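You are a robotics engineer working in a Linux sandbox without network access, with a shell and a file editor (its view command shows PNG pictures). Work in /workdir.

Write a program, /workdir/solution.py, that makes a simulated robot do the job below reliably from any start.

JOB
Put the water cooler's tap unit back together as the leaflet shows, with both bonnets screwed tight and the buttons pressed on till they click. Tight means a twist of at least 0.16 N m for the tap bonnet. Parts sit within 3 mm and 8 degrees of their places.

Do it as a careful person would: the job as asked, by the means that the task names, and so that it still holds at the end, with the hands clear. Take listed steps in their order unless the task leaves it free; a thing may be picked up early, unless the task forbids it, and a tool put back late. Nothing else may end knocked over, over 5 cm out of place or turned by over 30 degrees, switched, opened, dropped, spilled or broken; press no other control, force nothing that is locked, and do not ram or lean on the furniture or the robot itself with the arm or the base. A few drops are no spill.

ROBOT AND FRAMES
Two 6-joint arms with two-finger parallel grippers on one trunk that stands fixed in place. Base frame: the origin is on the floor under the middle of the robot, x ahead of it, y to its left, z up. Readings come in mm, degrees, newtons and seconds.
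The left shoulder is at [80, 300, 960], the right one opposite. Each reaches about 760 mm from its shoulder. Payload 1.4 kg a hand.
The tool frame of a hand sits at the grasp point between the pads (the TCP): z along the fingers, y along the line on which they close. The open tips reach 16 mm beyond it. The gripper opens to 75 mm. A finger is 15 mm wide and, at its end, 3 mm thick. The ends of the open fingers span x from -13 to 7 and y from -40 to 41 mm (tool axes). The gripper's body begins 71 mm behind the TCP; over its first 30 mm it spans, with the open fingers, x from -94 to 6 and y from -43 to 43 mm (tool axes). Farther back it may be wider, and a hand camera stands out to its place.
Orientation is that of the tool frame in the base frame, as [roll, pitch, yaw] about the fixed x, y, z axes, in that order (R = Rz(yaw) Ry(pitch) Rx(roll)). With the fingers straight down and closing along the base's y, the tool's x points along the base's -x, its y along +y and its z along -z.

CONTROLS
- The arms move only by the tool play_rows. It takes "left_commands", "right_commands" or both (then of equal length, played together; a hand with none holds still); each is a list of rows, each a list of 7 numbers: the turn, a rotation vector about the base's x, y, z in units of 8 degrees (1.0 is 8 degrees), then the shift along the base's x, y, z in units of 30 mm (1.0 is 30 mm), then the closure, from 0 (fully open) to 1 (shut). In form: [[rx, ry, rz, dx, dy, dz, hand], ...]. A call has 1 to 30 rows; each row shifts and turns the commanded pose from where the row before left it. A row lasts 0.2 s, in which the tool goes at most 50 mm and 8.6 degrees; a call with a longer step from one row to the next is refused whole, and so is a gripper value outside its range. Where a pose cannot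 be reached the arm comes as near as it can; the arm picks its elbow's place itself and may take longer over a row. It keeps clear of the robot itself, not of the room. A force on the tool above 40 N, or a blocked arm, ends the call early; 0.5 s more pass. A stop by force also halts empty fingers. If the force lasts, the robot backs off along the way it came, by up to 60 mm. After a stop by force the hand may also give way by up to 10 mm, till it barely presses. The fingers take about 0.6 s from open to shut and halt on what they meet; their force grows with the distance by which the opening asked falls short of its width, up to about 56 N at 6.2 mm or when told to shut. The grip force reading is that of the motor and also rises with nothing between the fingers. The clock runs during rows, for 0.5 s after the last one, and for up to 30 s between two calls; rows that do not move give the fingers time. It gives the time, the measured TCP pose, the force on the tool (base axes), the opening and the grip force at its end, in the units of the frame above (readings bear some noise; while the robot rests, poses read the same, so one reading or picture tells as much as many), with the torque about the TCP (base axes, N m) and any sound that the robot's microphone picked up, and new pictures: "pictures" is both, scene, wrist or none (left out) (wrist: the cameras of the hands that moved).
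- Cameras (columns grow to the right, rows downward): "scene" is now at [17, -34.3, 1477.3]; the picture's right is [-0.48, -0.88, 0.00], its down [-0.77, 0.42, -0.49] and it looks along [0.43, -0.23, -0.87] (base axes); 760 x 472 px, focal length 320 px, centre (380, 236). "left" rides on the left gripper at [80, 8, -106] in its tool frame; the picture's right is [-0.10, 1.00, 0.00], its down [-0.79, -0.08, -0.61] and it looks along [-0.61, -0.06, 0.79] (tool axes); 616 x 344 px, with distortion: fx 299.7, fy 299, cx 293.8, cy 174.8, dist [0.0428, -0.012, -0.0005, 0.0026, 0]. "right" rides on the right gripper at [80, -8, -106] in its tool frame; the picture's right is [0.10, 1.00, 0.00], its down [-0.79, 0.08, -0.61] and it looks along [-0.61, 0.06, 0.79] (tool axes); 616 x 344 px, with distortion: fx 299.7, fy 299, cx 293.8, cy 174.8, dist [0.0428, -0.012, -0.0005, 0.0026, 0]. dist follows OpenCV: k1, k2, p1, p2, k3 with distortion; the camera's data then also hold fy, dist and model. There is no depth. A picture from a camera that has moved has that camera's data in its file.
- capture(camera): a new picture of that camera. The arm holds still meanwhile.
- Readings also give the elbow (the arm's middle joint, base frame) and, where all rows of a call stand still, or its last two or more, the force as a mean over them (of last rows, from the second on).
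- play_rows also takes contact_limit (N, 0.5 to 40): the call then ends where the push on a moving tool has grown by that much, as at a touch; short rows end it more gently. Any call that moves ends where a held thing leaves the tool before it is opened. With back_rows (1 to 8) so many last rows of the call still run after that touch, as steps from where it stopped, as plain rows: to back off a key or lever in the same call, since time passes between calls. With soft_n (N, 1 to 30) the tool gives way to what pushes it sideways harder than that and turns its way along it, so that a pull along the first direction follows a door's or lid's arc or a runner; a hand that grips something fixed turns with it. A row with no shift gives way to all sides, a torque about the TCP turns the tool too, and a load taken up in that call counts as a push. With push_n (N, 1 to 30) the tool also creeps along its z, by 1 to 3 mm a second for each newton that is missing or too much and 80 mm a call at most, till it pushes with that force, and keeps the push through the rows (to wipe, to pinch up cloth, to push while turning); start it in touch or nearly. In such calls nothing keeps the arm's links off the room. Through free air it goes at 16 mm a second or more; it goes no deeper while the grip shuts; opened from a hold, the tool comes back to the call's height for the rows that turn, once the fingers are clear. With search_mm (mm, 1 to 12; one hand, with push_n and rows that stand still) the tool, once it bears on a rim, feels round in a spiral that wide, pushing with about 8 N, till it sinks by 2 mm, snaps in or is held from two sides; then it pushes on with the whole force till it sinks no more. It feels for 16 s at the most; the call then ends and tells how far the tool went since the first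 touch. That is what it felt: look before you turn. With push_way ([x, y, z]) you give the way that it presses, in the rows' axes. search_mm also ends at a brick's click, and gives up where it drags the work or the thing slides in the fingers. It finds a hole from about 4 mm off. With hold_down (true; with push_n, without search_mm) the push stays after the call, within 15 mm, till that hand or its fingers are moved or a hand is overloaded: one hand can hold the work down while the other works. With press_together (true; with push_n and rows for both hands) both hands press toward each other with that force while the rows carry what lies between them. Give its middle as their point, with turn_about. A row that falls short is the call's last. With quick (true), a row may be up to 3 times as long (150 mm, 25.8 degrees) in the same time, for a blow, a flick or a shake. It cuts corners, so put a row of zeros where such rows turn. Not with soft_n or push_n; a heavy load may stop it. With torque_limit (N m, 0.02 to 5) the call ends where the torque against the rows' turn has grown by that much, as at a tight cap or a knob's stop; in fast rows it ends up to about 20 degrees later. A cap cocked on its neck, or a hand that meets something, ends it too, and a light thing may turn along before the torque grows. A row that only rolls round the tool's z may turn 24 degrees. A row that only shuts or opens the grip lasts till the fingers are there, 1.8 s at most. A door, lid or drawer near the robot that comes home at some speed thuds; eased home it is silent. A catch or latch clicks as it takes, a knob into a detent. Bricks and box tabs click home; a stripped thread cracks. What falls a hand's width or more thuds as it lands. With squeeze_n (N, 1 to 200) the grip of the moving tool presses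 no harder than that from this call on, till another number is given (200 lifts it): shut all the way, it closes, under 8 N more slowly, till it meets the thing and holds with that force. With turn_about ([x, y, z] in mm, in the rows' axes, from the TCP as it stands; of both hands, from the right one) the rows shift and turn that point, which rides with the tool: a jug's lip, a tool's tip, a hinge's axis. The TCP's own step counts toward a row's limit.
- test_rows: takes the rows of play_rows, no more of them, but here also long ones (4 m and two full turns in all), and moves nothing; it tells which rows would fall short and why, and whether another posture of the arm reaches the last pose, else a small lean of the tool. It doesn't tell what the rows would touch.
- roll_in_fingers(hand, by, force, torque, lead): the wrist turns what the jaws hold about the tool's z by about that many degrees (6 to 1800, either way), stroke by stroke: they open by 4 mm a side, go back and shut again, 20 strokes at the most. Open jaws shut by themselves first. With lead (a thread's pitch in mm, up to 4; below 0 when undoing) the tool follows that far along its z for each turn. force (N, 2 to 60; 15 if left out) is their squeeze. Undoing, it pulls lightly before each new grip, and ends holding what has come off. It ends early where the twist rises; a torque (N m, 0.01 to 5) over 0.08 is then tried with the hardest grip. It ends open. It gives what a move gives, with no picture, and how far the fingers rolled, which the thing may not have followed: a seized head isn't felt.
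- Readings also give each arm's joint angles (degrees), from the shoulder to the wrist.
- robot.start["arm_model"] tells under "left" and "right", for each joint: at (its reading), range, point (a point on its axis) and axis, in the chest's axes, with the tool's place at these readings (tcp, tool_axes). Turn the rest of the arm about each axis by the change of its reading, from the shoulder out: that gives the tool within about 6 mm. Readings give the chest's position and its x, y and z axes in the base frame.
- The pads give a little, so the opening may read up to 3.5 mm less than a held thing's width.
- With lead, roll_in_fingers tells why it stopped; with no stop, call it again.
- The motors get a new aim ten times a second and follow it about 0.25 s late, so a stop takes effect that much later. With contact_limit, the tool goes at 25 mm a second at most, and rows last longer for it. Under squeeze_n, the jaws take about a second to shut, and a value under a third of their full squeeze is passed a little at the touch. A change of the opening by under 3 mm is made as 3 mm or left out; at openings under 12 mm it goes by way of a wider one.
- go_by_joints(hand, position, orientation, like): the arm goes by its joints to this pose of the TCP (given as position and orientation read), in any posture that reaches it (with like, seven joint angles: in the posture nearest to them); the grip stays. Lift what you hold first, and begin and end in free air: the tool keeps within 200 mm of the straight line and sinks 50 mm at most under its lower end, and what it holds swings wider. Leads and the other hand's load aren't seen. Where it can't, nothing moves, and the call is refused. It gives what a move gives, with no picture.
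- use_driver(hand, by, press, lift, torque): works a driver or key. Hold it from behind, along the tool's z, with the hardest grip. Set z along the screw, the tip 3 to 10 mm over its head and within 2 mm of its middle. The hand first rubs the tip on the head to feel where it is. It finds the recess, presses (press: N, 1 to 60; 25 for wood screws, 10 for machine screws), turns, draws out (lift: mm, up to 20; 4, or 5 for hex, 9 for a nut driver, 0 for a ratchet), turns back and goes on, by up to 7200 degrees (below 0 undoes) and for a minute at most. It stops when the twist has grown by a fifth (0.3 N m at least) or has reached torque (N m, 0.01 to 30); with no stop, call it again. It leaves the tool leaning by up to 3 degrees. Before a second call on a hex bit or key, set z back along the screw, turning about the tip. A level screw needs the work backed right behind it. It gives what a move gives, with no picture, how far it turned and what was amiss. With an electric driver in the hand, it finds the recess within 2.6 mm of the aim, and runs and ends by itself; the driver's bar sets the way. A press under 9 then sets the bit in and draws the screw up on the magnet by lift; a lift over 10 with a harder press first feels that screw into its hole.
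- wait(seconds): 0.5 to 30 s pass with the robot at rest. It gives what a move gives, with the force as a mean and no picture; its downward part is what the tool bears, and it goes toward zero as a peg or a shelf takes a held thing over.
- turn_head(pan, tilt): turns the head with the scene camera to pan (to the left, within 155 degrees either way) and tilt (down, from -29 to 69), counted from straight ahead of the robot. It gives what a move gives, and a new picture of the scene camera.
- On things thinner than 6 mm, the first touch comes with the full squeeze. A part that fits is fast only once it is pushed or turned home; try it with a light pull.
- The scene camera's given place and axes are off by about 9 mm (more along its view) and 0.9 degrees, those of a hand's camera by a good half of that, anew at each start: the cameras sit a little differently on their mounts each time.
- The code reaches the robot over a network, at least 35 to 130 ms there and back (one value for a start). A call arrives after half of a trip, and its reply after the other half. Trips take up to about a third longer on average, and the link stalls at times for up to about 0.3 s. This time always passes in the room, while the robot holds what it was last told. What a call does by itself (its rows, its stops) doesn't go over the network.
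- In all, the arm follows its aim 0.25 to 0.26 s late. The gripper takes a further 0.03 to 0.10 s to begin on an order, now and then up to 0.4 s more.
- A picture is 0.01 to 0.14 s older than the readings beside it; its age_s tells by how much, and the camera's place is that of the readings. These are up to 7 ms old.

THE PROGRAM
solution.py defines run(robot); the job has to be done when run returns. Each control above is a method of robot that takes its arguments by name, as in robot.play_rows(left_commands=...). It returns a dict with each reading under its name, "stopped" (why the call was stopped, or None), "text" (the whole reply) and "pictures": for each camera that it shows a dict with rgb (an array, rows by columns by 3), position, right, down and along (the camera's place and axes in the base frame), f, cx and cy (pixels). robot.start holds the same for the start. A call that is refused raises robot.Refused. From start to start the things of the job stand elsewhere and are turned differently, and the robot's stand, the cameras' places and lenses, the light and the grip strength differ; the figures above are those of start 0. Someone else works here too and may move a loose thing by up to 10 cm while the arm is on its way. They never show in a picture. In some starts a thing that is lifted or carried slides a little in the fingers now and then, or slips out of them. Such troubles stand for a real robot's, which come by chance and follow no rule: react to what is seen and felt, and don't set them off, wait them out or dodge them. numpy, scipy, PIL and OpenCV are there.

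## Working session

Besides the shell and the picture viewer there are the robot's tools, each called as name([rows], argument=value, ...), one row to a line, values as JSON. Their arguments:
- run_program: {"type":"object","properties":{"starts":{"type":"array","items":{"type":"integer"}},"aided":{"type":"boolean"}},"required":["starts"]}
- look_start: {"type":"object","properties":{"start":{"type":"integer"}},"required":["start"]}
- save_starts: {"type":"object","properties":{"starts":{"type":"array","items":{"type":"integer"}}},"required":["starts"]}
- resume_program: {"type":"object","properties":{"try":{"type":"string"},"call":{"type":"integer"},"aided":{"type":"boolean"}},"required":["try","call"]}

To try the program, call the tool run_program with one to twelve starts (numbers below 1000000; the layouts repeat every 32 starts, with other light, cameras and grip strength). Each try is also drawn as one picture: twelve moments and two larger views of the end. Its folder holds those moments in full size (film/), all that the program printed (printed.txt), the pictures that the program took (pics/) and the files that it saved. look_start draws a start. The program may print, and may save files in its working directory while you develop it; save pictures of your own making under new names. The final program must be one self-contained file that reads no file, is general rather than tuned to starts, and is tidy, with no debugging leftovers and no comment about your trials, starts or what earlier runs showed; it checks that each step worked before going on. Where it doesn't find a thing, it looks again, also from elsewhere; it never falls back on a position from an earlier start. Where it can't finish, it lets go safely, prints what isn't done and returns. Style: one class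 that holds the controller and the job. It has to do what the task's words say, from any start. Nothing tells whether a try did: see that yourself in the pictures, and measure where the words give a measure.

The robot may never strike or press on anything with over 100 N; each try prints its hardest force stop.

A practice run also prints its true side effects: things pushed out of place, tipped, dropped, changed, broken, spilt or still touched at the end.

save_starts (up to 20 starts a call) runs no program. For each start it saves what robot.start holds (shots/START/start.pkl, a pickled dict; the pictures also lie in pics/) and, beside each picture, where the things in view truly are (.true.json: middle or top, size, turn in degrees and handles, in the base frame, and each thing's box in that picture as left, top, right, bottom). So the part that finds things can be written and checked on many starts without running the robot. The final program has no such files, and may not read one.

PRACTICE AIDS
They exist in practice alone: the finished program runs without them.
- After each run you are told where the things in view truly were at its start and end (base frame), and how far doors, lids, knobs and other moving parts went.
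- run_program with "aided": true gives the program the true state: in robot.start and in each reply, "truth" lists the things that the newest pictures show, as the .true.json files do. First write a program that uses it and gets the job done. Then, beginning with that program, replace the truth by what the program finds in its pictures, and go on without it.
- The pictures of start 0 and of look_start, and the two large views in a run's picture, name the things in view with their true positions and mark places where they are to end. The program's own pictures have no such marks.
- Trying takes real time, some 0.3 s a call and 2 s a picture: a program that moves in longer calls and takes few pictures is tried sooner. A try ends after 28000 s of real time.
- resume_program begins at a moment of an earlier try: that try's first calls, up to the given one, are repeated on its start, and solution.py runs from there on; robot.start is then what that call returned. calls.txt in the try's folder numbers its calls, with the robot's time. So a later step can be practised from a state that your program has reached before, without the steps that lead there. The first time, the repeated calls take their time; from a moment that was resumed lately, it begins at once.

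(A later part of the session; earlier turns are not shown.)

```bash
cd /workdir; cat src/d_move.py src/e_find.py
```

```text
    # ------------------------------------------------------------ room to move

    def obstacles(self, hand, without=()):
        """All that this hand's arm must not touch."""
        boxes = [bounds(self.where(self.mat), TABLE_TOP), bounds(np.eye(4), HEAD_POST)]
        for thing in self.things:
            if thing.known and thing.parent is not hand and not any(thing is other for other in without):
                frame = self.where(thing)
                boxes += [bounds(frame, piece.corners) for piece in thing.model.walls]
        other = self.other(hand)
        for centre, radius in zip(arm_balls(self.links(other)), ARM_BALLS[:, 4]):
            boxes.append(bounds(shift(*centre), lathe((radius, -radius), (radius, radius), sides=4)))
        return np.array(boxes)

    def other(self, hand):
        return self.hands[hand is self.hands[0]]

    def hand_points(self, opening, load=None, grasp=None):
        """Surface of the hand and its load in the tool's frame, each point with the room it needs."""
        tip, rest, palm = self.skins['hand']
        finger = np.vstack([tip, rest]) + [0, opening / 2, 0, 0]
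        points = [finger, finger * [1, -1, 1, 1], palm]
        if load is not None:
            surface = carry(self.local(load) if grasp is None else grasp, self.skins[load.kind])
            points.append(np.pad(surface, ((0, 0), (0, 1))))
        return np.vstack(points)

    def clearance(self, hand, joints, points, obstacles, enough=40.0):
        frames = self.links(hand, joints)
        arm = (distances(obstacles, arm_balls(frames)[3:]) - ARM_BALLS[3:, 4]).min()
        middle = (points[:, :3].min(0) + points[:, :3].max(0)) / 2
        size = np.linalg.norm(points[:, :3] - middle, axis=1).max()
        near = distances(obstacles, carry(frames[-1], [middle]))[:, 0] < size + enough
        if arm < 0 or not near.any():
            return min(arm, enough)
        return min(arm, enough, (distances(obstacles[near], carry(frames[-1], points[:, :3])) - points[:, 3]).min())

    def reach(self, hand, frame):
        """True joint angles for a tool pose, or None."""
        joints = backward(self.base(hand), frame)
        return joints if self.spare(hand, joints, frame) > 0 else None

    def spare(self, hand, joints, frame):
        """Degrees left to a joint's limit, or to where a straight elbow makes the readings useless."""
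        left = slack(joints - self.joint_error(hand))
        if left > 0:
            unshifted = backward(hand.shoulder, frame)
            left = min(left, slack(unshifted) + 2 * DEG, 22 * DEG - abs(unshifted[2] - joints[2]))
        return left / DEG

    def way_is_free(self, hand, start, goal, points, obstacles, margins):
        """Walks a straight line of joint angles in strides that the clearance allows."""
        sweep = max(np.abs(goal - start) @ [750, 750, 500, 320, 250, 130], 1)
        share = 0
        while share < 1:
            need = min(margins[0] + 0.08 * share * sweep, margins[1] + 0.08 * (1 - share) * sweep, 22)
            room = self.clearance(hand, start + share * (goal - start), points, obstacles, 70)
            if room < need:
                return False
            share += max(1.5 * (room - need), 12) / sweep
        return True

    def find_way(self, hand, goal):
        """Corners of a free way from the present joint angles to the goal, or None."""
        start, obstacles = self.true_joints(hand), self.obstacles(hand)
        points, random = self.hand_points(hand.opening, hand.held), np.random.default_rng(1)
        ends = [self.clearance(hand, joints, points, obstacles) - 3 for joints in (start, goal)]
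        if self.way_is_free(hand, start, goal, points, obstacles, ends):
            return [goal]
        trees = [[([start], ends[0])], [([goal], ends[1])]]
        for attempt in range(800):
            mine, theirs = trees[attempt % 2], trees[1 - attempt % 2]
            path, margin = mine[random.integers(len(mine)) if attempt > 20 else 0]
            if attempt // 2 % 2:
                via = path[-1] + random.uniform(0, 0.7) * (theirs[0][0][0] - path[-1])
                via += random.normal([0, -14, -8, 0, 0, 0], [12, 14, 14, 20, 12, 15]) * DEG * random.uniform(0.3, 1.6)
            else:
                step = random.normal([-50, 0, 55], [45, 35, 55]) * random.uniform(0.5, 1.6)
                via = backward(self.base(hand), shift(*step) @ self.links(hand, path[-1])[-1])
            if (slack(via - self.joint_error(hand)) < DEG or self.clearance(hand, via, points, obstacles) < 25
                    or not self.way_is_free(hand, path[-1], via, points, obstacles, (margin, 22))):
                continue
            mine.append((path + [via], 22))
            for rest, last in sorted(theirs, key=lambda node: len(node[0]) + np.linalg.norm(node[0][-1] - via))[:4]:
                if self.way_is_free(hand, via, rest[-1], points, obstacles, (22, last)):
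                    way = path + [via] + rest[::-1]
                    return (way[::-1] if attempt % 2 else way)[1:]
        return None

    # ------------------------------------------------------------ moving

    def set_up_motion(self, start):
        def padded(points, room):
            return np.pad(points, ((0, 0), (0, 1)), constant_values=room)

        tip, *rest = FINGERS[0].pieces
        self.skins = {kind: skin(model.walls, 10 if model.radius > 50 else 6) for kind, model in SHAPES.items()}
        self.skins['hand'] = padded(skin([tip], 4), 0), padded(skin(rest, 10), 1), padded(skin(PALM.pieces + STALK.pieces, 12), 2)
        for hand in self.hands:
            hand.command, hand.closure = self.tool_reading(hand, start), 0.0
            hand.sag, hand.friction = np.zeros(6), FRICTION.copy()
        self.reply, self.sounds = start, ''

    def take_reply(self, reply):
        self.reply = reply
        self.sounds += str(reply.get('heard', ''))
        for hand in self.hands:
            self.note_posture(hand, self.tool_reading(hand, reply), reply[hand.name + '_opening'])
        return reply

    def play(self, hand, aims, **options):
        """Sends joint aims as rows. Returns whether all of them ran."""
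        steps, last = [], backward(hand.shoulder, hand.command)
        for aim in aims:
            count = int(np.nan_to_num(np.abs(aim - last) @ [750, 750, 500, 250, 200, 320]) / 100) + 1
            steps += list(np.linspace(np.where(np.isnan(last), aim, last), aim, count + 1)[1:])
            last = aim
        rows = []
        for aim in steps:
            frame = forward(hand.shoulder, aim)[-1]
            row = np.r_[rotation_vector(frame @ inverse(hand.command)) / DEG / 8, (frame - hand.command)[:3, 3] / 30]
            parts = int(max(np.linalg.norm(row[:3]), np.linalg.norm(row[3:]) / 1.5)) + 1
            rows += [[*map(float, row / parts), hand.closure]] * parts
            hand.command = frame
        for first in range(0, len(rows), 30):
            reply = self.take_reply(self.robot.play_rows(**{hand.name + '_commands': rows[first:first + 30]}, **options))
            if reply['stopped'] or 'commanded pose is now' in reply['text'] or 'out of reach' in reply['text']:
                hand.command = self.tool_reading(hand, reply)
                return False
        return True

    def follow(self, hand, path, learn=0.4, lead=0, **options):
        """Runs along true joint angles, leading each joint by its friction and by the force wanted."""
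        path = np.array([self.true_joints(hand), *path])
        steps = np.diff(path, axis=0)
        way = np.tanh(steps / (0.03 * DEG)) * (np.ptp(path, axis=0) > 0.1 * DEG)
        aims = path[1:] - self.joint_error(hand) + hand.sag + way * hand.friction + lead
        aims = aims.clip(JOINT_LOW - 2 * DEG, JOINT_HIGH + 2 * DEG)
        done = self.play(hand, aims, **options)
        if done and learn:
            lag = aims[-1] - hand.joints - hand.sag - way[-1] * hand.friction
            lag = lag.clip(-DEG, DEG) * (np.abs(way[-1]) > 0.9)
            hand.sag += learn * lag
            hand.friction = (hand.friction + 0.12 * lag * way[-1]).clip(0.4 * FRICTION, 2.2 * FRICTION)
        return done

    def travel(self, hand, frame):
        """Goes to a tool pose by a free way. Returns whether it got there."""
        goal = self.reach(hand, frame)
        way = None if goal is None else self.find_way(hand, goal)
        if way is None:
            return False
        path, last = [], self.true_joints(hand)
        for corner in way:
            count = int(np.abs(corner - last) @ [750, 750, 500, 250, 200, 320] / (45 if hand.held else 70)) + 2
            eased = (1 - np.cos(np.linspace(0, np.pi, count + 1)[1:, None])) / 2
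            path, last = path + list(last + (0.6 * eased + 0.4 * np.linspace(0, 1, count + 1)[1:, None]) * (corner - last)), corner
        return self.follow(hand, path, learn=0.6)

    def line(self, hand, goal, start=None, about=(0, 0, 0), stride=6.0):
        """Joint angles along a straight line of a point on the tool."""
        start = self.where(hand) if start is None else start
        first, last = carry(start, about), carry(goal, about)
        spin = rotation_vector(goal @ inverse(start))
        count = int(max(np.linalg.norm(last - first), 90 * np.linalg.norm(spin)) / stride) + 1
        return [backward(self.base(hand), pose(turn(share * spin) @ start, first + share * (last - first))
                         @ shift(*-np.array(about))) for share in np.linspace(0, 1, count + 1)[1:]]

    def glide(self, hand, goal, about=(0, 0, 0), stride=6.0, **options):
        path = self.line(hand, goal, about=about, stride=stride)
        return not np.isnan(path).any() and self.follow(hand, path, **options)

    def miss(self, hand, goal, about):
        here = self.where(hand)
        return np.r_[rotation_vector(goal @ inverse(here)), carry(goal, about) - carry(here, about)]

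    def nudge(self, hand, goal, about, allowed, **options):
        """Small move with as few joints as will do, since each joint that slips adds its own error."""
        joints, scale = self.true_joints(hand), np.array(allowed) * [DEG, DEG, DEG, 1, 1, 1]
        frames = self.links(hand, joints)
        rates = joint_twists(frames, carry(frames[-1], about)) / scale[:, None]
        wanted, options_by_cost = self.miss(hand, goal, about) / scale, []
        for pattern in range(1, 64):
            used = pattern >> np.arange(6) & 1 > 0
            step = np.zeros(6)
            step[used] = np.linalg.lstsq(rates[:, used], wanted, rcond=1e-4)[0]
            scatter = used * np.where(np.abs(step) < 0.25 * DEG, 0.17, 0.12) * DEG
            cost = ((rates @ step - wanted) ** 2).sum() + ((rates * scatter) ** 2).sum()
            options_by_cost.append((cost + 100 * (slack(hand.joints + step) < -DEG), pattern, step))
        step = min(options_by_cost)[2]
        count = int(np.linalg.norm(wanted[3:] * scale[3:]) / 5) + 1
        return self.follow(hand, joints + np.linspace(0, 1, count + 1)[1:, None] * step, **options)

    def settle(self, hand, goal, about=(0, 0, 0), allowed=(1, 1, 1.5, 0.7, 0.7, 1), tries=8):
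        """Nudges till the tool's turn (degrees) and a point's place miss by no more than allowed."""
        scale = np.array(allowed) * [DEG, DEG, DEG, 1, 1, 1]
        for attempt in range(tries + 1):
            miss = np.abs(self.miss(hand, goal, about) / scale).max()
            if miss < 1 + 0.06 * attempt:
                return True
            if attempt == tries or not self.nudge(hand, goal, about, allowed):
                return False

    def set_opening(self, hand, opening, **options):
        hand.closure = float(np.clip(1 - opening / 75, 0, 1))
        rows = [[0.0] * 6 + [hand.closure]] * 2
        return self.take_reply(self.robot.play_rows(**{hand.name + '_commands': rows}, **options))

    def look(self, camera):
        return self.open_view(camera.name, self.robot.capture(camera=camera.name)['pictures'][camera.name])

    def press(self, hand, force, point, **options):
        """Pushes down at a point of the tool by bending the soft joints."""
        joints = self.true_joints(hand)
        ramp = np.linspace(0.2, 1, 6)[:, None] * self.bend(hand, joints, force, point)
        return self.follow(hand, [joints] * len(ramp), learn=0, lead=ramp, **options)

    def bend(self, hand, joints, force, point):
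        frames = self.links(hand, joints)
        return -force * joint_twists(frames, carry(frames[-1], point))[5] / STIFFNESS

    def let_up(self, hand):
        self.follow(hand, [self.true_joints(hand)] * 2, learn=0)

    @staticmethod
    def insist(condition, trouble):
        if not condition:
            raise RuntimeError(trouble)

    def park(self, hand):
        frame = pose(tool_axes(hand.side * 40 * DEG, 10 * DEG), [280, hand.side * 480, 1040])
        if np.abs(self.miss(hand, frame, PAD)[3:]).max() > 30:
            self.insist(self.travel(hand, frame), f'the {hand.name} hand did not get out of the way')

    # ------------------------------------------------------------ finding things

    def find_mat(self, view):
        """Places the mat where its outline holds the most teal. Returns whether its edges fit there."""
        x, y = np.mgrid[0:1000:4, -800:800:4]
        pixels = self.pixels(view, np.dstack([x, y, np.full(x.shape, TABLE)])).reshape(*x.shape, 2)
        red, green, blue = np.moveaxis(sample(np.log(view.rgb.astype(np.float32) + 5), pixels), -1, 0)
        teal = (green - red > 0.2) & (np.abs(blue - green) < 0.6 * (green - red))
        size = np.ptp(MAT.corners, axis=0)[1::-1] / 4
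        score = cv2.blur(teal.astype(np.float32), tuple(size.round().astype(int)), borderType=cv2.BORDER_CONSTANT)
        best = np.unravel_index(score.argmax(), x.shape)
        frame = shift(x[best] - MAT.middle[0], y[best], TABLE)
        self.put(self.mat, None, frame, (0, 0, 0.05), (12, 12, 0))
        self.put(self.unit, self.mat, frame, (0, 0, 0.1), (0.4, 0.4, 0))
        return score.max() > 0.3 and self.fit(view, [self.unit, self.mat], 0.6, 4) >= 0.6

    def chart(self, view):
        """Keeps a picture for searching: its camera's place over the mat, and the table as it shows it."""
        mat = self.where(self.mat)
        view.back, view.lens = inverse(self.where(view.camera)) @ mat, self.lens(view)
        pixels = self.pixels(view, carry(mat, CHART)).reshape(*CHART.shape[:2], 2)
        free = in_picture(view.lens, pixels[1::3, 1::3], 3)
        free[free] = ~self.covered(view, carry(mat, CHART[1::3, 1::3][free]))
        free = cv2.resize(cv2.erode(free.astype(np.uint8), None), CHART.shape[1::-1], interpolation=cv2.INTER_NEAREST) > 0
        red, green, blue = cv2.split(np.log(cv2.GaussianBlur(view.rgb.astype(np.float32), (0, 0), 0.7) + 5))
        view.colours = cv2.merge([(red + green + blue) / 3, red - green, blue - (red + green) / 2])
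        view.chart = sample(view.colours, pixels)
        on_mat = free & (np.abs(CHART - MAT.middle) < np.ptp(MAT.corners, axis=0) / 2 + 20 * Z).all(2)
        if on_mat.sum() > 300:
            view.camera.teal = np.median(view.chart[on_mat], axis=0)
        view.colours, view.chart = view.colours - view.camera.teal, view.chart - view.camera.teal
        sight = inverse(view.back)[:3, 3] - CHART
        view.weight = free * unit(sight)[..., 2] ** 4 * 1e5 / (sight ** 2).sum(2)
        return view

    @staticmethod
    def colour_misfit(colours, part):
        *colour, spread = COLOURS[part.name]
        return (((colours - np.float32(colour)) / np.float32([0.5, spread, spread])) ** 2).sum(-1)

    def candidates(self, views, part, rest, allowed):
        """Poses at which the part's footprint has its colour and stands out from what is round it."""
        weight = sum(view.weight for view in views)
        chart = (sum(view.chart * view.weight[..., None] for view in views) / (weight[..., None] + 1e-9)).astype(np.float32)
        half, lying = int(part.model.radius / CELL) + 6, abs(rest[2, 2]) < 0.9
        yaws = np.arange(0, 180, 6 if part.model.radius > 50 else 20 if lying else 180) * DEG
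        scores, seen = [], (weight > 0).astype(np.float32)
        for yaw in yaws:
            footprint = np.zeros((2 * half + 1,) * 2, np.float32)
            corners = carry(turn(Z * yaw) @ rest, part.model.corners)[:, 1::-1] / CELL + half
            cv2.fillConvexPoly(footprint, cv2.convexHull(corners.round().astype(np.int32)), 1)
            kernels = cv2.erode(footprint, None), cv2.dilate(footprint, None, iterations=5) - cv2.dilate(footprint, None)
            inside, around = (cv2.filter2D(chart, -1, k) / (cv2.filter2D(seen, -1, k)[..., None] + 1) for k in kernels)
            contrast = np.linalg.norm((inside - around) * np.float32([0.6, 1, 1]), axis=2)
            scores.append(np.sqrt(contrast) / (1 + self.colour_misfit(inside, part) / 8))
        score, best = np.max(scores, axis=0) * allowed * seen, np.argmax(scores, axis=0)
        peaks = np.argwhere((score == cv2.dilate(score, None, iterations=5)) & (score > 0))
        peaks = peaks[np.argsort(-score[tuple(peaks.T)])[:12]]
        return [shift(*CHART[i, k, :2]) @ turn(Z * (yaws[best[i, k]] + flip)) @ rest
                for i, k in peaks for flip in (0, np.pi)[:1 + lying]]

    def verify(self, views, part, frame, stages=((2.0, 3, 2), (0.7, 3, 1))):
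        """Slides a pose to where the part's edges fit all pictures best. Gives its merit and that pose.

        Each stage has a stride, a number of strides to either side and a blur.
        """
        model = part.model
        inner = np.vstack([0.55 * piece.corners + 0.45 * piece.middle for piece in model.pieces])
        turns = (-1, -0.5, 0, 0.5, 1) if abs(frame[2, 2]) < 0.9 or model.radius > 50 else (0,)
        for stride, count, blur in stages:
            middle, span = carry(frame, model.middle), range(-count, count + 1)
            steps = np.array(list(product(turns, span, span))) * [3 / model.radius, 1, 1] * stride
            merits, total, misfit, cell = np.zeros(len(steps)), 0.15, 0, chart_cell(middle)
            for view in sorted(views, key=lambda view: -view.weight[cell])[:5]:
                weight, placed = np.sqrt(view.weight[cell]), view.back @ frame
                if not weight:
                    break
                marks = outline(model, view.lens, placed, max(2, model.radius / 10))
                marks = subset(marks, ~hidden(model.walls, inverse(placed)[:3, 3], marks.points, -0.25))
                pixels, ahead = (project(view.lens, carry(placed, marks.points + k * marks.way)) for k in (0, 0.1))
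                bins = np.round(azimuth((ahead - pixels).T) * 8 / np.pi + 4).astype(int) % 8
                rates = pixel_rates(view.lens, shift(*-middle) @ inverse(view.back), carry(frame, marks.points) - middle)
                spots = (pixels + 0.5 + (rates[..., 2:5] @ steps.T).transpose(2, 0, 1)).astype(int).clip(0, view.lens.size - 1)
                merits += weight * self.blurred_maps(view, blur)[bins, spots[..., 1], spots[..., 0]].mean(1)
                colour = np.median(sample(view.colours, project(view.lens, carry(placed, inner))), axis=0)
                misfit += weight * min(self.colour_misfit(colour, part), 12)
                total += weight
            yaw, dx, dy = steps[merits.argmax()]
            frame = shift(*middle + [dx, dy, 0]) @ turn(Z * yaw) @ shift(*-middle) @ frame
        return merits.max() / (total + misfit / 8), frame

    def locate(self, views, part, rests):
        """Looks for a part in charted pictures, where no other known thing is.

        Gives the likeliest place and its merit, which must be over 1 for the part to count as found.
        """
        part.known, mat, coarse = False, self.where(self.mat), CHART[::2, ::2]
        taken = np.array([bounds(inverse(mat) @ self.where(thing), piece.corners)
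                          for thing in self.things if thing.known for piece in thing.model.pieces])
        allowed = distances(taken, coarse.reshape(-1, 3)).min(0).reshape(coarse.shape[:2]) > 5
        allowed = allowed.repeat(2, 0).repeat(2, 1)
        frames = [frame for rest in rests for frame in self.candidates(views, part, rest, allowed)]
        found, need = [self.verify(views, part, frame) for frame in frames], 0.035 if part.model.radius > 50 else 0.06
        if max((merit for merit, _ in found), default=0) < 1.6 * need and part.model.radius < 30:
            tiles = CHART[8::17, 8::17][cv2.dilate(allowed.astype(np.uint8), None, iterations=8)[8::17, 8::17] > 0]
            rough = [self.verify(views, part, shift(x, y) @ rests[0], ((2.5, 7, 2),))[1] for x, y, _ in tiles]
            found += [self.verify(views, part, frame, ((0.8, 3, 1),)) for frame in rough]
        found = [match for match in found if allowed[chart_cell(carry(match[1], part.model.middle))]]
        merit, frame = max(found, key=lambda match: match[0], default=(0, np.eye(4)))
        if merit > need:
            self.put(part, self.mat, mat @ frame, (0, 0, 3), (1.5, 1.5, 0.3), carry(frame, part.model.middle))
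        return merit / need, carry(mat @ frame, part.model.middle)
```

```bash
cd /workdir; cat src/e_plan.py dev/x_dev.py dev/x_e1.py dev/x_run.py dev/om.py dev/lib.py dev/build.py
```

```text
    # ------------------------------------------------------------ choosing grasps

    def rate_pose(self, hand, frame, opening, obstacles):
        """How much room and reach a tool pose leaves; None where it has too little."""
        joints = backward(self.base(hand), frame)
        spare = self.spare(hand, joints, frame)
        if spare < 2:
            return None
        points = self.hand_points(opening)
        tips = points[:, 3] == 0
        tip = self.clearance(hand, joints, points[tips], obstacles, 4)
        body = self.clearance(hand, joints, points[~tips], obstacles, 14) if tip > 0.5 else 0
        if body < 1:
            return None
        strain = 1.5 * joints[4] ** 2 + 0.5 * joints[5] ** 2 + max(55 - joints[2] / DEG, 0) / 8
        return tip + 2 * np.sqrt(body) + 1.5 * np.sqrt(min(spare, 16)) - strain

    @staticmethod
    def backed_off(tool, distance):
        """A tool pose drawn back between straight up and along the fingers."""
        return shift(*distance * unit(Z - tool[:3, 2])) @ tool

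    def best_spin(self, hand, part, frame, hold, opening, rise, obstacles):
        """Best of the equal poses of a part at a place, for a grasp: its rating and that pose."""
        rated = []
        for spin in (0, 180) if part.model.radius > 50 else range(0, 360, 10):
            spun = frame @ turn(Z * spin * DEG)
            if (spun @ hold)[2, 2] < 0.2:
                rated.append((self.rate_pose(hand, spun @ hold, opening, obstacles), spun))
        for rating, spun in sorted((entry for entry in rated if entry[0] is not None), key=lambda entry: -entry[0]):
            tool = spun @ hold
            if all(self.rate_pose(hand, step, opening, obstacles) is not None
                   for step in (shift(z=rise) @ tool, self.backed_off(tool, 20), self.backed_off(tool, 50))):
                return rating, spun
        return None

    def ways_to_take(self, part, frame):
        """Rating and spun pose by hand and grasp, for a part that lies at frame."""
        ways = {}
        for hand in self.hands:
            obstacles = self.obstacles(hand, [part])
            for number, grasp in enumerate(GRASPS[part.kind]):
                best = self.best_spin(hand, part, frame, grasp.hold, grasp.width + 2 * GAP, 15, obstacles)
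                if best:
                    ways[hand.name, number] = best
        return ways

    def ways_to_seat(self, part, side):
        """The same for its seat. What goes under the taps may be brought with its far side raised."""
        ways, home = {}, self.where(self.unit) @ seat(part.kind, side)
        edge, rise = part.model.corners[:, 0].max(), SEATS[part.kind][1] + 5
        for hand in self.hands:
            obstacles = self.obstacles(hand, [part])
            for tilt in (0, 6, 12, 18, 25) if part.kind in TRAY_KINDS else (0,):
                frame = home @ shift(-edge) @ turn(-Y * tilt * DEG) @ shift(edge)
                for number, grasp in enumerate(GRASPS[part.kind]):
                    best = self.best_spin(hand, part, frame, grasp.hold, grasp.width + 6, rise, obstacles)
                    if best and best[0] - tilt / 4 > ways.get((hand.name, number), (-99,))[0]:
                        ways[hand.name, number] = best[0] - tilt / 4, best[1]
        return ways

    def best_move(self, part, sources, targets, side=None):
        """The carry that suits both ends best, or None. It ends at a seat, or with no side on the mat."""
        moves = []
        for name, number in sorted(sources.keys() & targets.keys()):
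            (first, source), (last, target) = sources[name, number], targets[name, number]
            grasp = GRASPS[part.kind][number]
            moves.append(SimpleNamespace(
                part=part, hand=self.hands[HANDS.index(name)], grasp=grasp, number=number, side=side, guide=None,
                spin=inverse(self.where(part)) @ source, offset=np.zeros(3),
                target=inverse(self.where(self.mat if side is None else self.unit)) @ target,
                rating=min(first, last) + 0.2 * (first + last) + grasp.merit))
        return max(moves, key=lambda move: move.rating, default=None)

    def free_rests(self, part):
        """Poses in which a part can be laid down on the mat, clear of everything else."""
        mat = self.where(self.mat)
        obstacles = np.array([bounds(self.where(thing), piece.corners) for thing in self.things
                              if thing.known and thing is not part for piece in thing.model.pieces])
        grid = np.array([[x, y, 8] for x in range(-180, 20, 20) for y in range(-340, 341, 20)], float)
        room = np.minimum(distances(obstacles, carry(mat, grid)).min(0), part.model.radius + 60)
        merit = room - 0.08 * np.linalg.norm(carry(mat, grid)[:, :2] - [400, 0], axis=1)
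        for _ in range(4):
            spot = grid[merit.argmax()]
            merit[np.linalg.norm(grid - spot, axis=1) < 130] = -np.inf
            for rest in RESTS[part.kind]:
                turned = part.model.radius > 50 or abs(rest[2, 2]) < 0.9
                for yaw in range(0, 180 if part.model.radius > 50 else 360, 45) if turned else (0,):
                    frame = mat @ shift(*spot[:2]) @ turn(Z * yaw * DEG) @ rest
                    points = carry(frame, self.skins[part.kind])
                    if points[:, 2].min() < TABLE + 3 and distances(obstacles, points).min() > 12:
                        yield frame

    def plan_detour(self, part, sources, targets):
        """First carry of a way to the seat over one or two stops on the mat, or None."""
        stops, options = [], []
        for frame in self.free_rests(part):
            ways = self.ways_to_take(part, frame)
            first, last = self.best_move(part, sources, ways), self.best_move(part, ways, targets)
            stops.append((first, ways, last))
            if first and last:
                options.append((min(first.rating, last.rating), first))
                if options[-1][0] > 17 or len(options) > 5:
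                    break
        if not options:
            for (first, ways, _), (_, others, last) in product(stops, stops):
                between = first and last and self.best_move(part, ways, others)
                if between:
                    options.append((min(first.rating, between.rating, last.rating), first))
        return max(options, key=lambda option: option[0], default=(0, None))[1]

    def plan(self, parts, side):
        """The next carry towards getting one of these parts onto its seat."""
        targets = self.ways_to_seat(parts[0], side)
        sources = [self.ways_to_take(part, self.where(part)) for part in parts]
        moves = [self.best_move(part, ways, targets, side) for part, ways in zip(parts, sources)]
        move = max(filter(None, moves), key=lambda move: move.rating, default=None)
        for part, ways in zip(parts, sources):
            move = move or (ways and self.plan_detour(part, ways, targets))
        self.insist(move, f'found no way to grasp the {parts[0].name} and seat it')
        return move

    def plan_strokes(self, part):
        """Hand, grasp and range of spins with which an upright bonnet can be turned farthest."""
        frame, spins, options = shift(*self.where(part)[:3, 3]), np.arange(-120, 121, 5) * DEG, []
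        for hand in self.hands:
            obstacles = self.obstacles(hand, [part])
            for grasp in (grasp for grasp in GRASPS[part.kind] if 50 <= grasp.lean <= 80):
                tools = [frame @ turn(Z * spin) @ grasp.hold for spin in spins]
                ratings = np.array([self.rate_pose(hand, tool, STROKE_OPENING, obstacles) or 0 for tool in tools])
                for low, count in product(range(len(spins)), range(4, 19, 2)):
                    span = ratings[low:low + count + 1]
                    if len(span) > count and span.min() > 8:
                        options.append((count + span.min() + grasp.merit, hand, grasp, spins[low + count], spins[low]))
        self.insist(options, 'found no room to turn the bonnet')
        return max(options, key=lambda option: option[0])[1:]
import pickle,time,os,sys,traceback,glob
np.set_printoptions(precision=1,suppress=True,linewidth=220,legacy='1.25')
NAMES={'drip pan':'pan','drip float':'float','drip grille':'grille','tap seal':'seal','tap plunger':'plunger','tap spring':'spring','tap bonnet':'bonnet','blue tap button':'blue','grey tap button':'grey','cooler tap unit':'unit'}
KEEP=False; LOG=[None]; DEPTH=[0]; SIX=np.array([57.3,57.3,57.3,1,1,1])
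def log(*a):
    if LOG[0] is None: LOG[0]=open('dev.txt','w')
    print(' '*DEPTH[0],*a,file=LOG[0],flush=True)
class Wrap:
    def __init__(s,robot,n=0): s.r=robot; s.start=robot.start; s.Refused=robot.Refused; s.n=n; s.truth=list(robot.start.get('truth',[])); s.log=[]; s.last=robot.start; s.seen={}
    def __getattr__(s,k):
        f=getattr(s.r,k)
        def g(**a):
            try: r=f(**a)
            except s.Refused as e: log('REFUSED',k,e); raise
            s.n+=1
            if r.get('truth') and r.get('pictures'):
                s.truth=r['truth']
            if 'time_s' in r: s.last=r
            s.log.append((s.n,k,a,{q:v for q,v in r.items() if q not in('pictures','arm_model')}))
            odd=[l for l in r.get('text','').split('\n') if l and not l.startswith(('left','right','time_s','chest','head pan','taken','truth','stops so far'))]
            if odd and k not in('capture','turn_head'): log('!#%d'%s.n,' | '.join(odd)[:200])
            return r
        return g
def truth_frame(t):
    k=NAMES[t['name']]; c=np.array(t['centre'],float); yaw=t.get('yaw',0)*DEG
    if k=='unit': return shift(*c[:2],740)@turn(Z*(yaw+np.pi/2))@shift(-16.5)
    if k=='bonnet' and abs(t.get('tilt',0))>45: return shift(*c)@turn(Z*yaw)@turn(-Y*np.pi/2)@shift(z=-23)
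    return shift(c[0],c[1],t['foot_top_z'][0])@turn(Z*(yaw+np.pi/2)*(k in('pan','grille')))
class Dev(TapUnitJob):
    shots=None; note=''
    def open_view(s,name,picture):
        v=super().open_view(name,picture); v.fits=[]; v.n=s.robot.n; v.note=s.note
        if s.shots is None: s.shots=[]
        s.flush(); s.shots.append(v)
        if KEEP: pickle.dump(dict(name=name,picture=picture,job=s.freeze(),truth=s.robot.truth,note=s.note),open('v%04d.pkl'%v.n,'wb'))
        return v
    def flush(s,keep=1):
        if not keep: pickle.dump(s.robot.log,open('log.pkl','wb'))
        while s.shots and len(s.shots)>keep:
            v=s.shots.pop(0); g=235/max(60,np.percentile(v.rgb[::4,::4],99))
            im=cv2.resize(cv2.convertScaleAbs(v.rgb,alpha=float(g)),None,fx=2,fy=2,interpolation=cv2.INTER_CUBIC)
            for pixels,normals,offsets,left,strength,ok in {f[-1][:4]:f for f in sorted(v.fits,key=lambda f:float(f[-1].split(':')[1]))}.values():
                for u,l,st in zip((((pixels+normals*(offsets-left)[:,None]+.5)*2-.5)*8).astype(int).tolist(),left,strength):
                    cv2.circle(im,u,7,(0,255,0) if abs(l)<.8 and st>1.6 else (255,0,255) if st>1.6 else (255,160,0),-1,cv2.LINE_AA,3)
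            if v.camera.name!='scene': im=np.ascontiguousarray(im[::-1,::-1])
            cv2.putText(im,'%d %s %s %s'%(v.n,v.camera.name,v.note,' '.join(f[-1] for f in v.fits))[:110],(6,24),0,.7,(255,255,0),2)
            cv2.imwrite('o%04d.jpg'%v.n,im[...,::-1],[1,85])
    def report_fit(s,view,group,pixels,normals,offsets,left,strength,support):
        view.fits.append((pixels,normals,offsets,left,strength,'%s:%.2f'%(group[0].name[:4],support)))
    def freeze(s):
        return pickle.dumps({k:v for k,v in vars(s).items() if k not in('robot','shots','reply')})
    def checkpoint(s,tag):
        open('ck_%s.pkl'%tag,'wb').write(pickle.dumps((s.robot.n,s.freeze()))); log('CHECKPOINT',tag,'call',s.robot.n,'t',s.robot.last.get('time_s'),'cpu %.0f'%time.process_time())
    def sd(s,thing,rel=None,at=(0,0,0)):
        J=s.twists(thing)-s.twists(rel); p=carry(s.where(thing),at); J=np.vstack([J[:3]/DEG,J[3:]-skew(p)@J[:3]]); return np.sqrt(np.diag(J@s.doubt@J.T).clip(0))
    def true_of(s,p):
        c=carry(s.where(p),p.model.middle); T=[t for t in s.robot.truth if NAMES.get(t['name'])==p.name.split()[0]]
        if not T: return ''
        t=min(T,key=lambda t:np.linalg.norm(t['centre']-c)); return 'TRUE d%s tilt %s'%(c-t['centre'],t.get('tilt'))
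    def state_of(s,p):
        F=inverse(s.where(s.unit))@s.where(p); return '%s@%s %s ax%s y%.1f %s'%(p.name,p.parent.name,F[:3,3],F[:2,2]/DEG,azimuth(F[:3,0])/DEG,s.true_of(p))
    def study(s,hand,*parts):
        v=super().study(hand,*parts); log('#%d'%v.n,hand.name[0],' '.join(f[-1] for f in v.fits if f[-1][:4]!='fing'),s.state_of(parts[0]) if parts else ''); return v
    def force(s,h): r=s.reply; return 'F%s T%s op %.1f'%(np.array(r[h.name+'_force']),np.array2string(np.array(r[h.name+'_torque']),precision=2),h.opening)
    def settle(s,hand,goal,about=(0,0,0),allowed=(1,1,1.5,.7,.7,1),tries=8):
        n=s.robot.n; DEPTH[0]+=100; r=super().settle(hand,goal,about,allowed,tries); DEPTH[0]-=100
        if s.robot.n>n: log('settle',s.robot.n-n,s.miss(hand,goal,about)*SIX,'' if r else 'FAIL')
        return r
    def nudge(s,hand,goal,about,allowed,**o):
        r=super().nudge(hand,goal,about,allowed,**o)
        if DEPTH[0]<100: log('nudge #%d'%s.robot.n,s.miss(hand,goal,about)*SIX,'h %.1f'%s.height(hand.move) if hand.held else '',s.force(hand))
        return r
    def press(s,hand,force,point,**o):
        r=super().press(hand,force,point,**o)
        if hand.held: log('press',force,'h %.1f'%s.height(hand.move),s.force(hand),s.sounds)
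        return r
    def twist(s,hand,part,angle,step,force,limit):
        n=len(s.robot.log); r=super().twist(hand,part,angle,step,force,limit); q=s.robot.log[-2][3]; U=s.local(s.unit)
        log('twist #%d %.0f of %.0f'%(s.robot.n,r[0]/DEG,angle/DEG),r[1],q[hand.name+'_force'],q[hand.name+'_torque'],'unit',U[:2,3],'%.1f'%(azimuth(U[:3,0])/DEG)); return r
    def travel(s,hand,frame):
        t=time.process_time(); r=super().travel(hand,frame)
        if not r or time.process_time()-t>3: log('travel',hand.name,r,frame[:3,3],'%.0fs'%(time.process_time()-t))
        return r
    def locate(s,views,part,rests):
        r=super().locate(views,part,rests); log('locate',len(views),'%.1f'%r[0],s.state_of(part) if part.known else (part.name,r[1])); return r
    def plan(s,parts,side):
        t=time.process_time(); m=super().plan(parts,side); T=m.target
        log('PLAN',m.part.name,m.side,m.hand.name,'grasp',m.number,'lean',m.grasp.lean,'rating %.1f'%m.rating,'to',T[:3,3],T[:3,2],'%.0fs'%(time.process_time()-t)); return m
    def plan_strokes(s,part):
        r=super().plan_strokes(part); log('STROKES',r[0].name,r[1].lean,r[2]/DEG,r[3]/DEG); return r
    def insist(s,c,trouble):
        if not c: log('TROUBLE #%d'%s.robot.n,trouble)
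        super().insist(c,trouble)
    def install(s,name,side):
        s.note=name; s.checkpoint('%s%d'%(name.split()[0],side)); r=super().install(name,side); log('INSTALLED' if r else 'FAILED',name,side); return r
def traced(name):
    base=getattr(TapUnitJob,name)
    def f(s,*a,**k):
        log('>',name,'#%d'%s.robot.n); DEPTH[0]+=1
        try: return base(s,*a,**k)
        finally: DEPTH[0]-=1
    setattr(Dev,name,f)
for _n in ('take','mate','lay_down','leave_seated','start_thread','screw','hunt','calibrate'): traced(_n)
def remodel(j):
    for t in j.things:
        if t.name=='body': t.model=STALK if t.model.corners[:,0].max()>50 else PALM
        elif t.name=='unit': t.model=UNIT
        elif hasattr(t,'kind'): t.model=SHAPES[t.kind]
def thaw(robot,run,tag):
    n,b=pickle.loads(open(glob.glob('/workdir/runs/%s/ck_%s.pkl'%(run,tag))[0],'rb').read()); j=Dev.__new__(Dev); j.robot=Wrap(robot,n); vars(j).update(pickle.loads(b))
    j.reply=robot.start; remodel(j)
    return j
def replay(run,n):
    d=pickle.load(open(glob.glob('/workdir/runs/%s/v%04d.pkl'%(run,n))[0],'rb')); j=Dev.__new__(Dev); vars(j).update(pickle.loads(d['job']))
    remodel(j); cam=j.hands[HANDS.index(d['name'])].camera if d['name']!='scene' else j.eye
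    pic=d['picture']; v=SimpleNamespace(camera=cam,rgb=pic['rgb'],given=lens_of(pic),image=edge_image(pic['rgb']),maps={},fits=[])
    return j,v,d
def guarded(j,f):
    try: f()
    except Exception: traceback.print_exc(file=sys.stdout); log(traceback.format_exc())
    j.flush(0); print('calls',j.robot.n,'cpu %.0f'%time.process_time())
KEEP=True
def run(robot):
    j=Dev(Wrap(robot))
    def go():
        j.survey()
        for name,side in STEPS[:3]:
            j.note=name; j.checkpoint(name+'0')
            for k in range(3):
                try:
                    j.recover()
                    if j.advance(name,side): break
                except RuntimeError as e: print(e)
            else: break
    guarded(j,go)
def run(robot):
    j=Dev(Wrap(robot)); guarded(j,j.run)
"""montage of overlay jpgs: om.py run 'n1,n2,...|a:b' cols scale [crop x0,y0,x1,y1]"""
import sys,glob,cv2,numpy as np
run=glob.glob('/workdir/runs/'+sys.argv[1]+'*')[0]; F=sorted(glob.glob(run+'/o*.jpg')); N=[int(f[-8:-4]) for f in F]
a=sys.argv[2]
if ':' in a: lo,hi=[int(v) for v in a.split(':')]; sel=[f for f,n in zip(F,N) if lo<=n<=hi]
else: sel=[F[N.index(int(v))] for v in a.split(',') if v]
cols=int(sys.argv[3]) if len(sys.argv)>3 else 3; sc=float(sys.argv[4]) if len(sys.argv)>4 else .4
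ims=[]
for f in sel:
    im=cv2.imread(f)
    if len(sys.argv)>5:
        x0,y0,x1,y1=[int(v) for v in sys.argv[5].split(',')]; im=im[y0:y1,x0:x1].copy(); cv2.putText(im,f[-8:-4],(4,22),0,.7,(0,255,255),2)
    ims.append(cv2.resize(im,None,fx=sc,fy=sc,interpolation=cv2.INTER_AREA if sc<1 else cv2.INTER_CUBIC))
h=max(i.shape[0] for i in ims); w=max(i.shape[1] for i in ims); W=np.zeros((-(-len(ims)//cols)*h,cols*w,3),np.uint8)
for k,i in enumerate(ims): W[k//cols*h:k//cols*h+i.shape[0],k%cols*w:k%cols*w+i.shape[1]]=i
cv2.imwrite('/tmp/a.png',W); print(N if len(N)<60 else len(N),W.shape)
import sys,pickle,time
sys.path.insert(0,'/workdir/dev')
from mont import load,mont,bright
import numpy as np
np.set_printoptions(precision=2,suppress=True,linewidth=220)
def source(*names): return ''.join(open('/workdir/src/'+n+'.py').read() for n in names)
def overlay(view,fits,sc=2,flip=True):
    import cv2
    im=cv2.resize(bright(view.rgb),None,fx=sc,fy=sc,interpolation=cv2.INTER_CUBIC)
    for pixels,normals,offsets,left,strength in fits:
        for p,n,o,l,s in zip(pixels,normals,offsets,left,strength):
            c=(0,255,0) if abs(l)<.8 and s>1.6 else (255,0,255) if s>1.6 else (255,160,0)
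            u=((p+n*(o-l)+.5)*sc-.5); cv2.circle(im,tuple((u*8).astype(int).tolist()),8 if sc<3 else 12,c,-1,cv2.LINE_AA,3)
    return np.ascontiguousarray(im[::-1,::-1]) if flip and view.camera.name!='scene' else im
def plot(Y,w=1500,h=300,labels=None,lim=None,grid=0.5):
    import cv2
    Y=np.array(Y,float); im=np.full((h,w,3),255,np.uint8); lo,hi=lim or (np.nanmin(Y),np.nanmax(Y))
    fy=lambda v:int(h-14-(v-lo)/(hi-lo+1e-9)*(h-24)); fx=lambda i:int(40+i*(w-50)/max(1,len(Y)-1))
    for g in np.arange(np.ceil(lo/grid)*grid,hi,grid): cv2.line(im,(40,fy(g)),(w,fy(g)),(210,210,210),1); cv2.putText(im,f'{g:.1f}',(2,fy(g)+4),0,.4,(0,0,0),1)
    C=[(255,0,0),(0,160,0),(0,0,255),(230,160,0),(200,0,200),(0,190,190),(0,0,0)]
    for k in range(Y.shape[1]):
        P=np.array([(fx(i),fy(v)) for i,v in enumerate(Y[:,k])]); cv2.polylines(im,[P],False,C[k%7],1,cv2.LINE_AA)
        for p in P: cv2.circle(im,tuple(p.tolist()),2,C[k%7],-1)
    for i,l in enumerate(labels or []): cv2.putText(im,l,(fx(i)-3,h-2),0,.4,(0,0,0),1)
    return im
def job_source(*extra):
    import os
    return source(*[n for n in ['a_geom','b_models','c_see','d_move','e_find','e_plan','f_job'] if os.path.exists(f'/workdir/src/{n}.py')])+'\n'+''.join(open('/workdir/dev/'+e+'.py').read() for e in ('x_dev',)+extra)
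import sys
names=['a_geom','b_models','c_see','d_move','e_find','e_plan','f_job']
import os
s=''.join(open(f'/workdir/src/{n}.py').read() for n in names if os.path.exists(f'/workdir/src/{n}.py'))
for t in sys.argv[1:]: s+='\n\n'+open(f'/workdir/dev/{t}.py').read()
open('/workdir/solution.py','w').write(s); compile(s,'solution.py','exec'); print(len(s.split('\n')),'lines')
```

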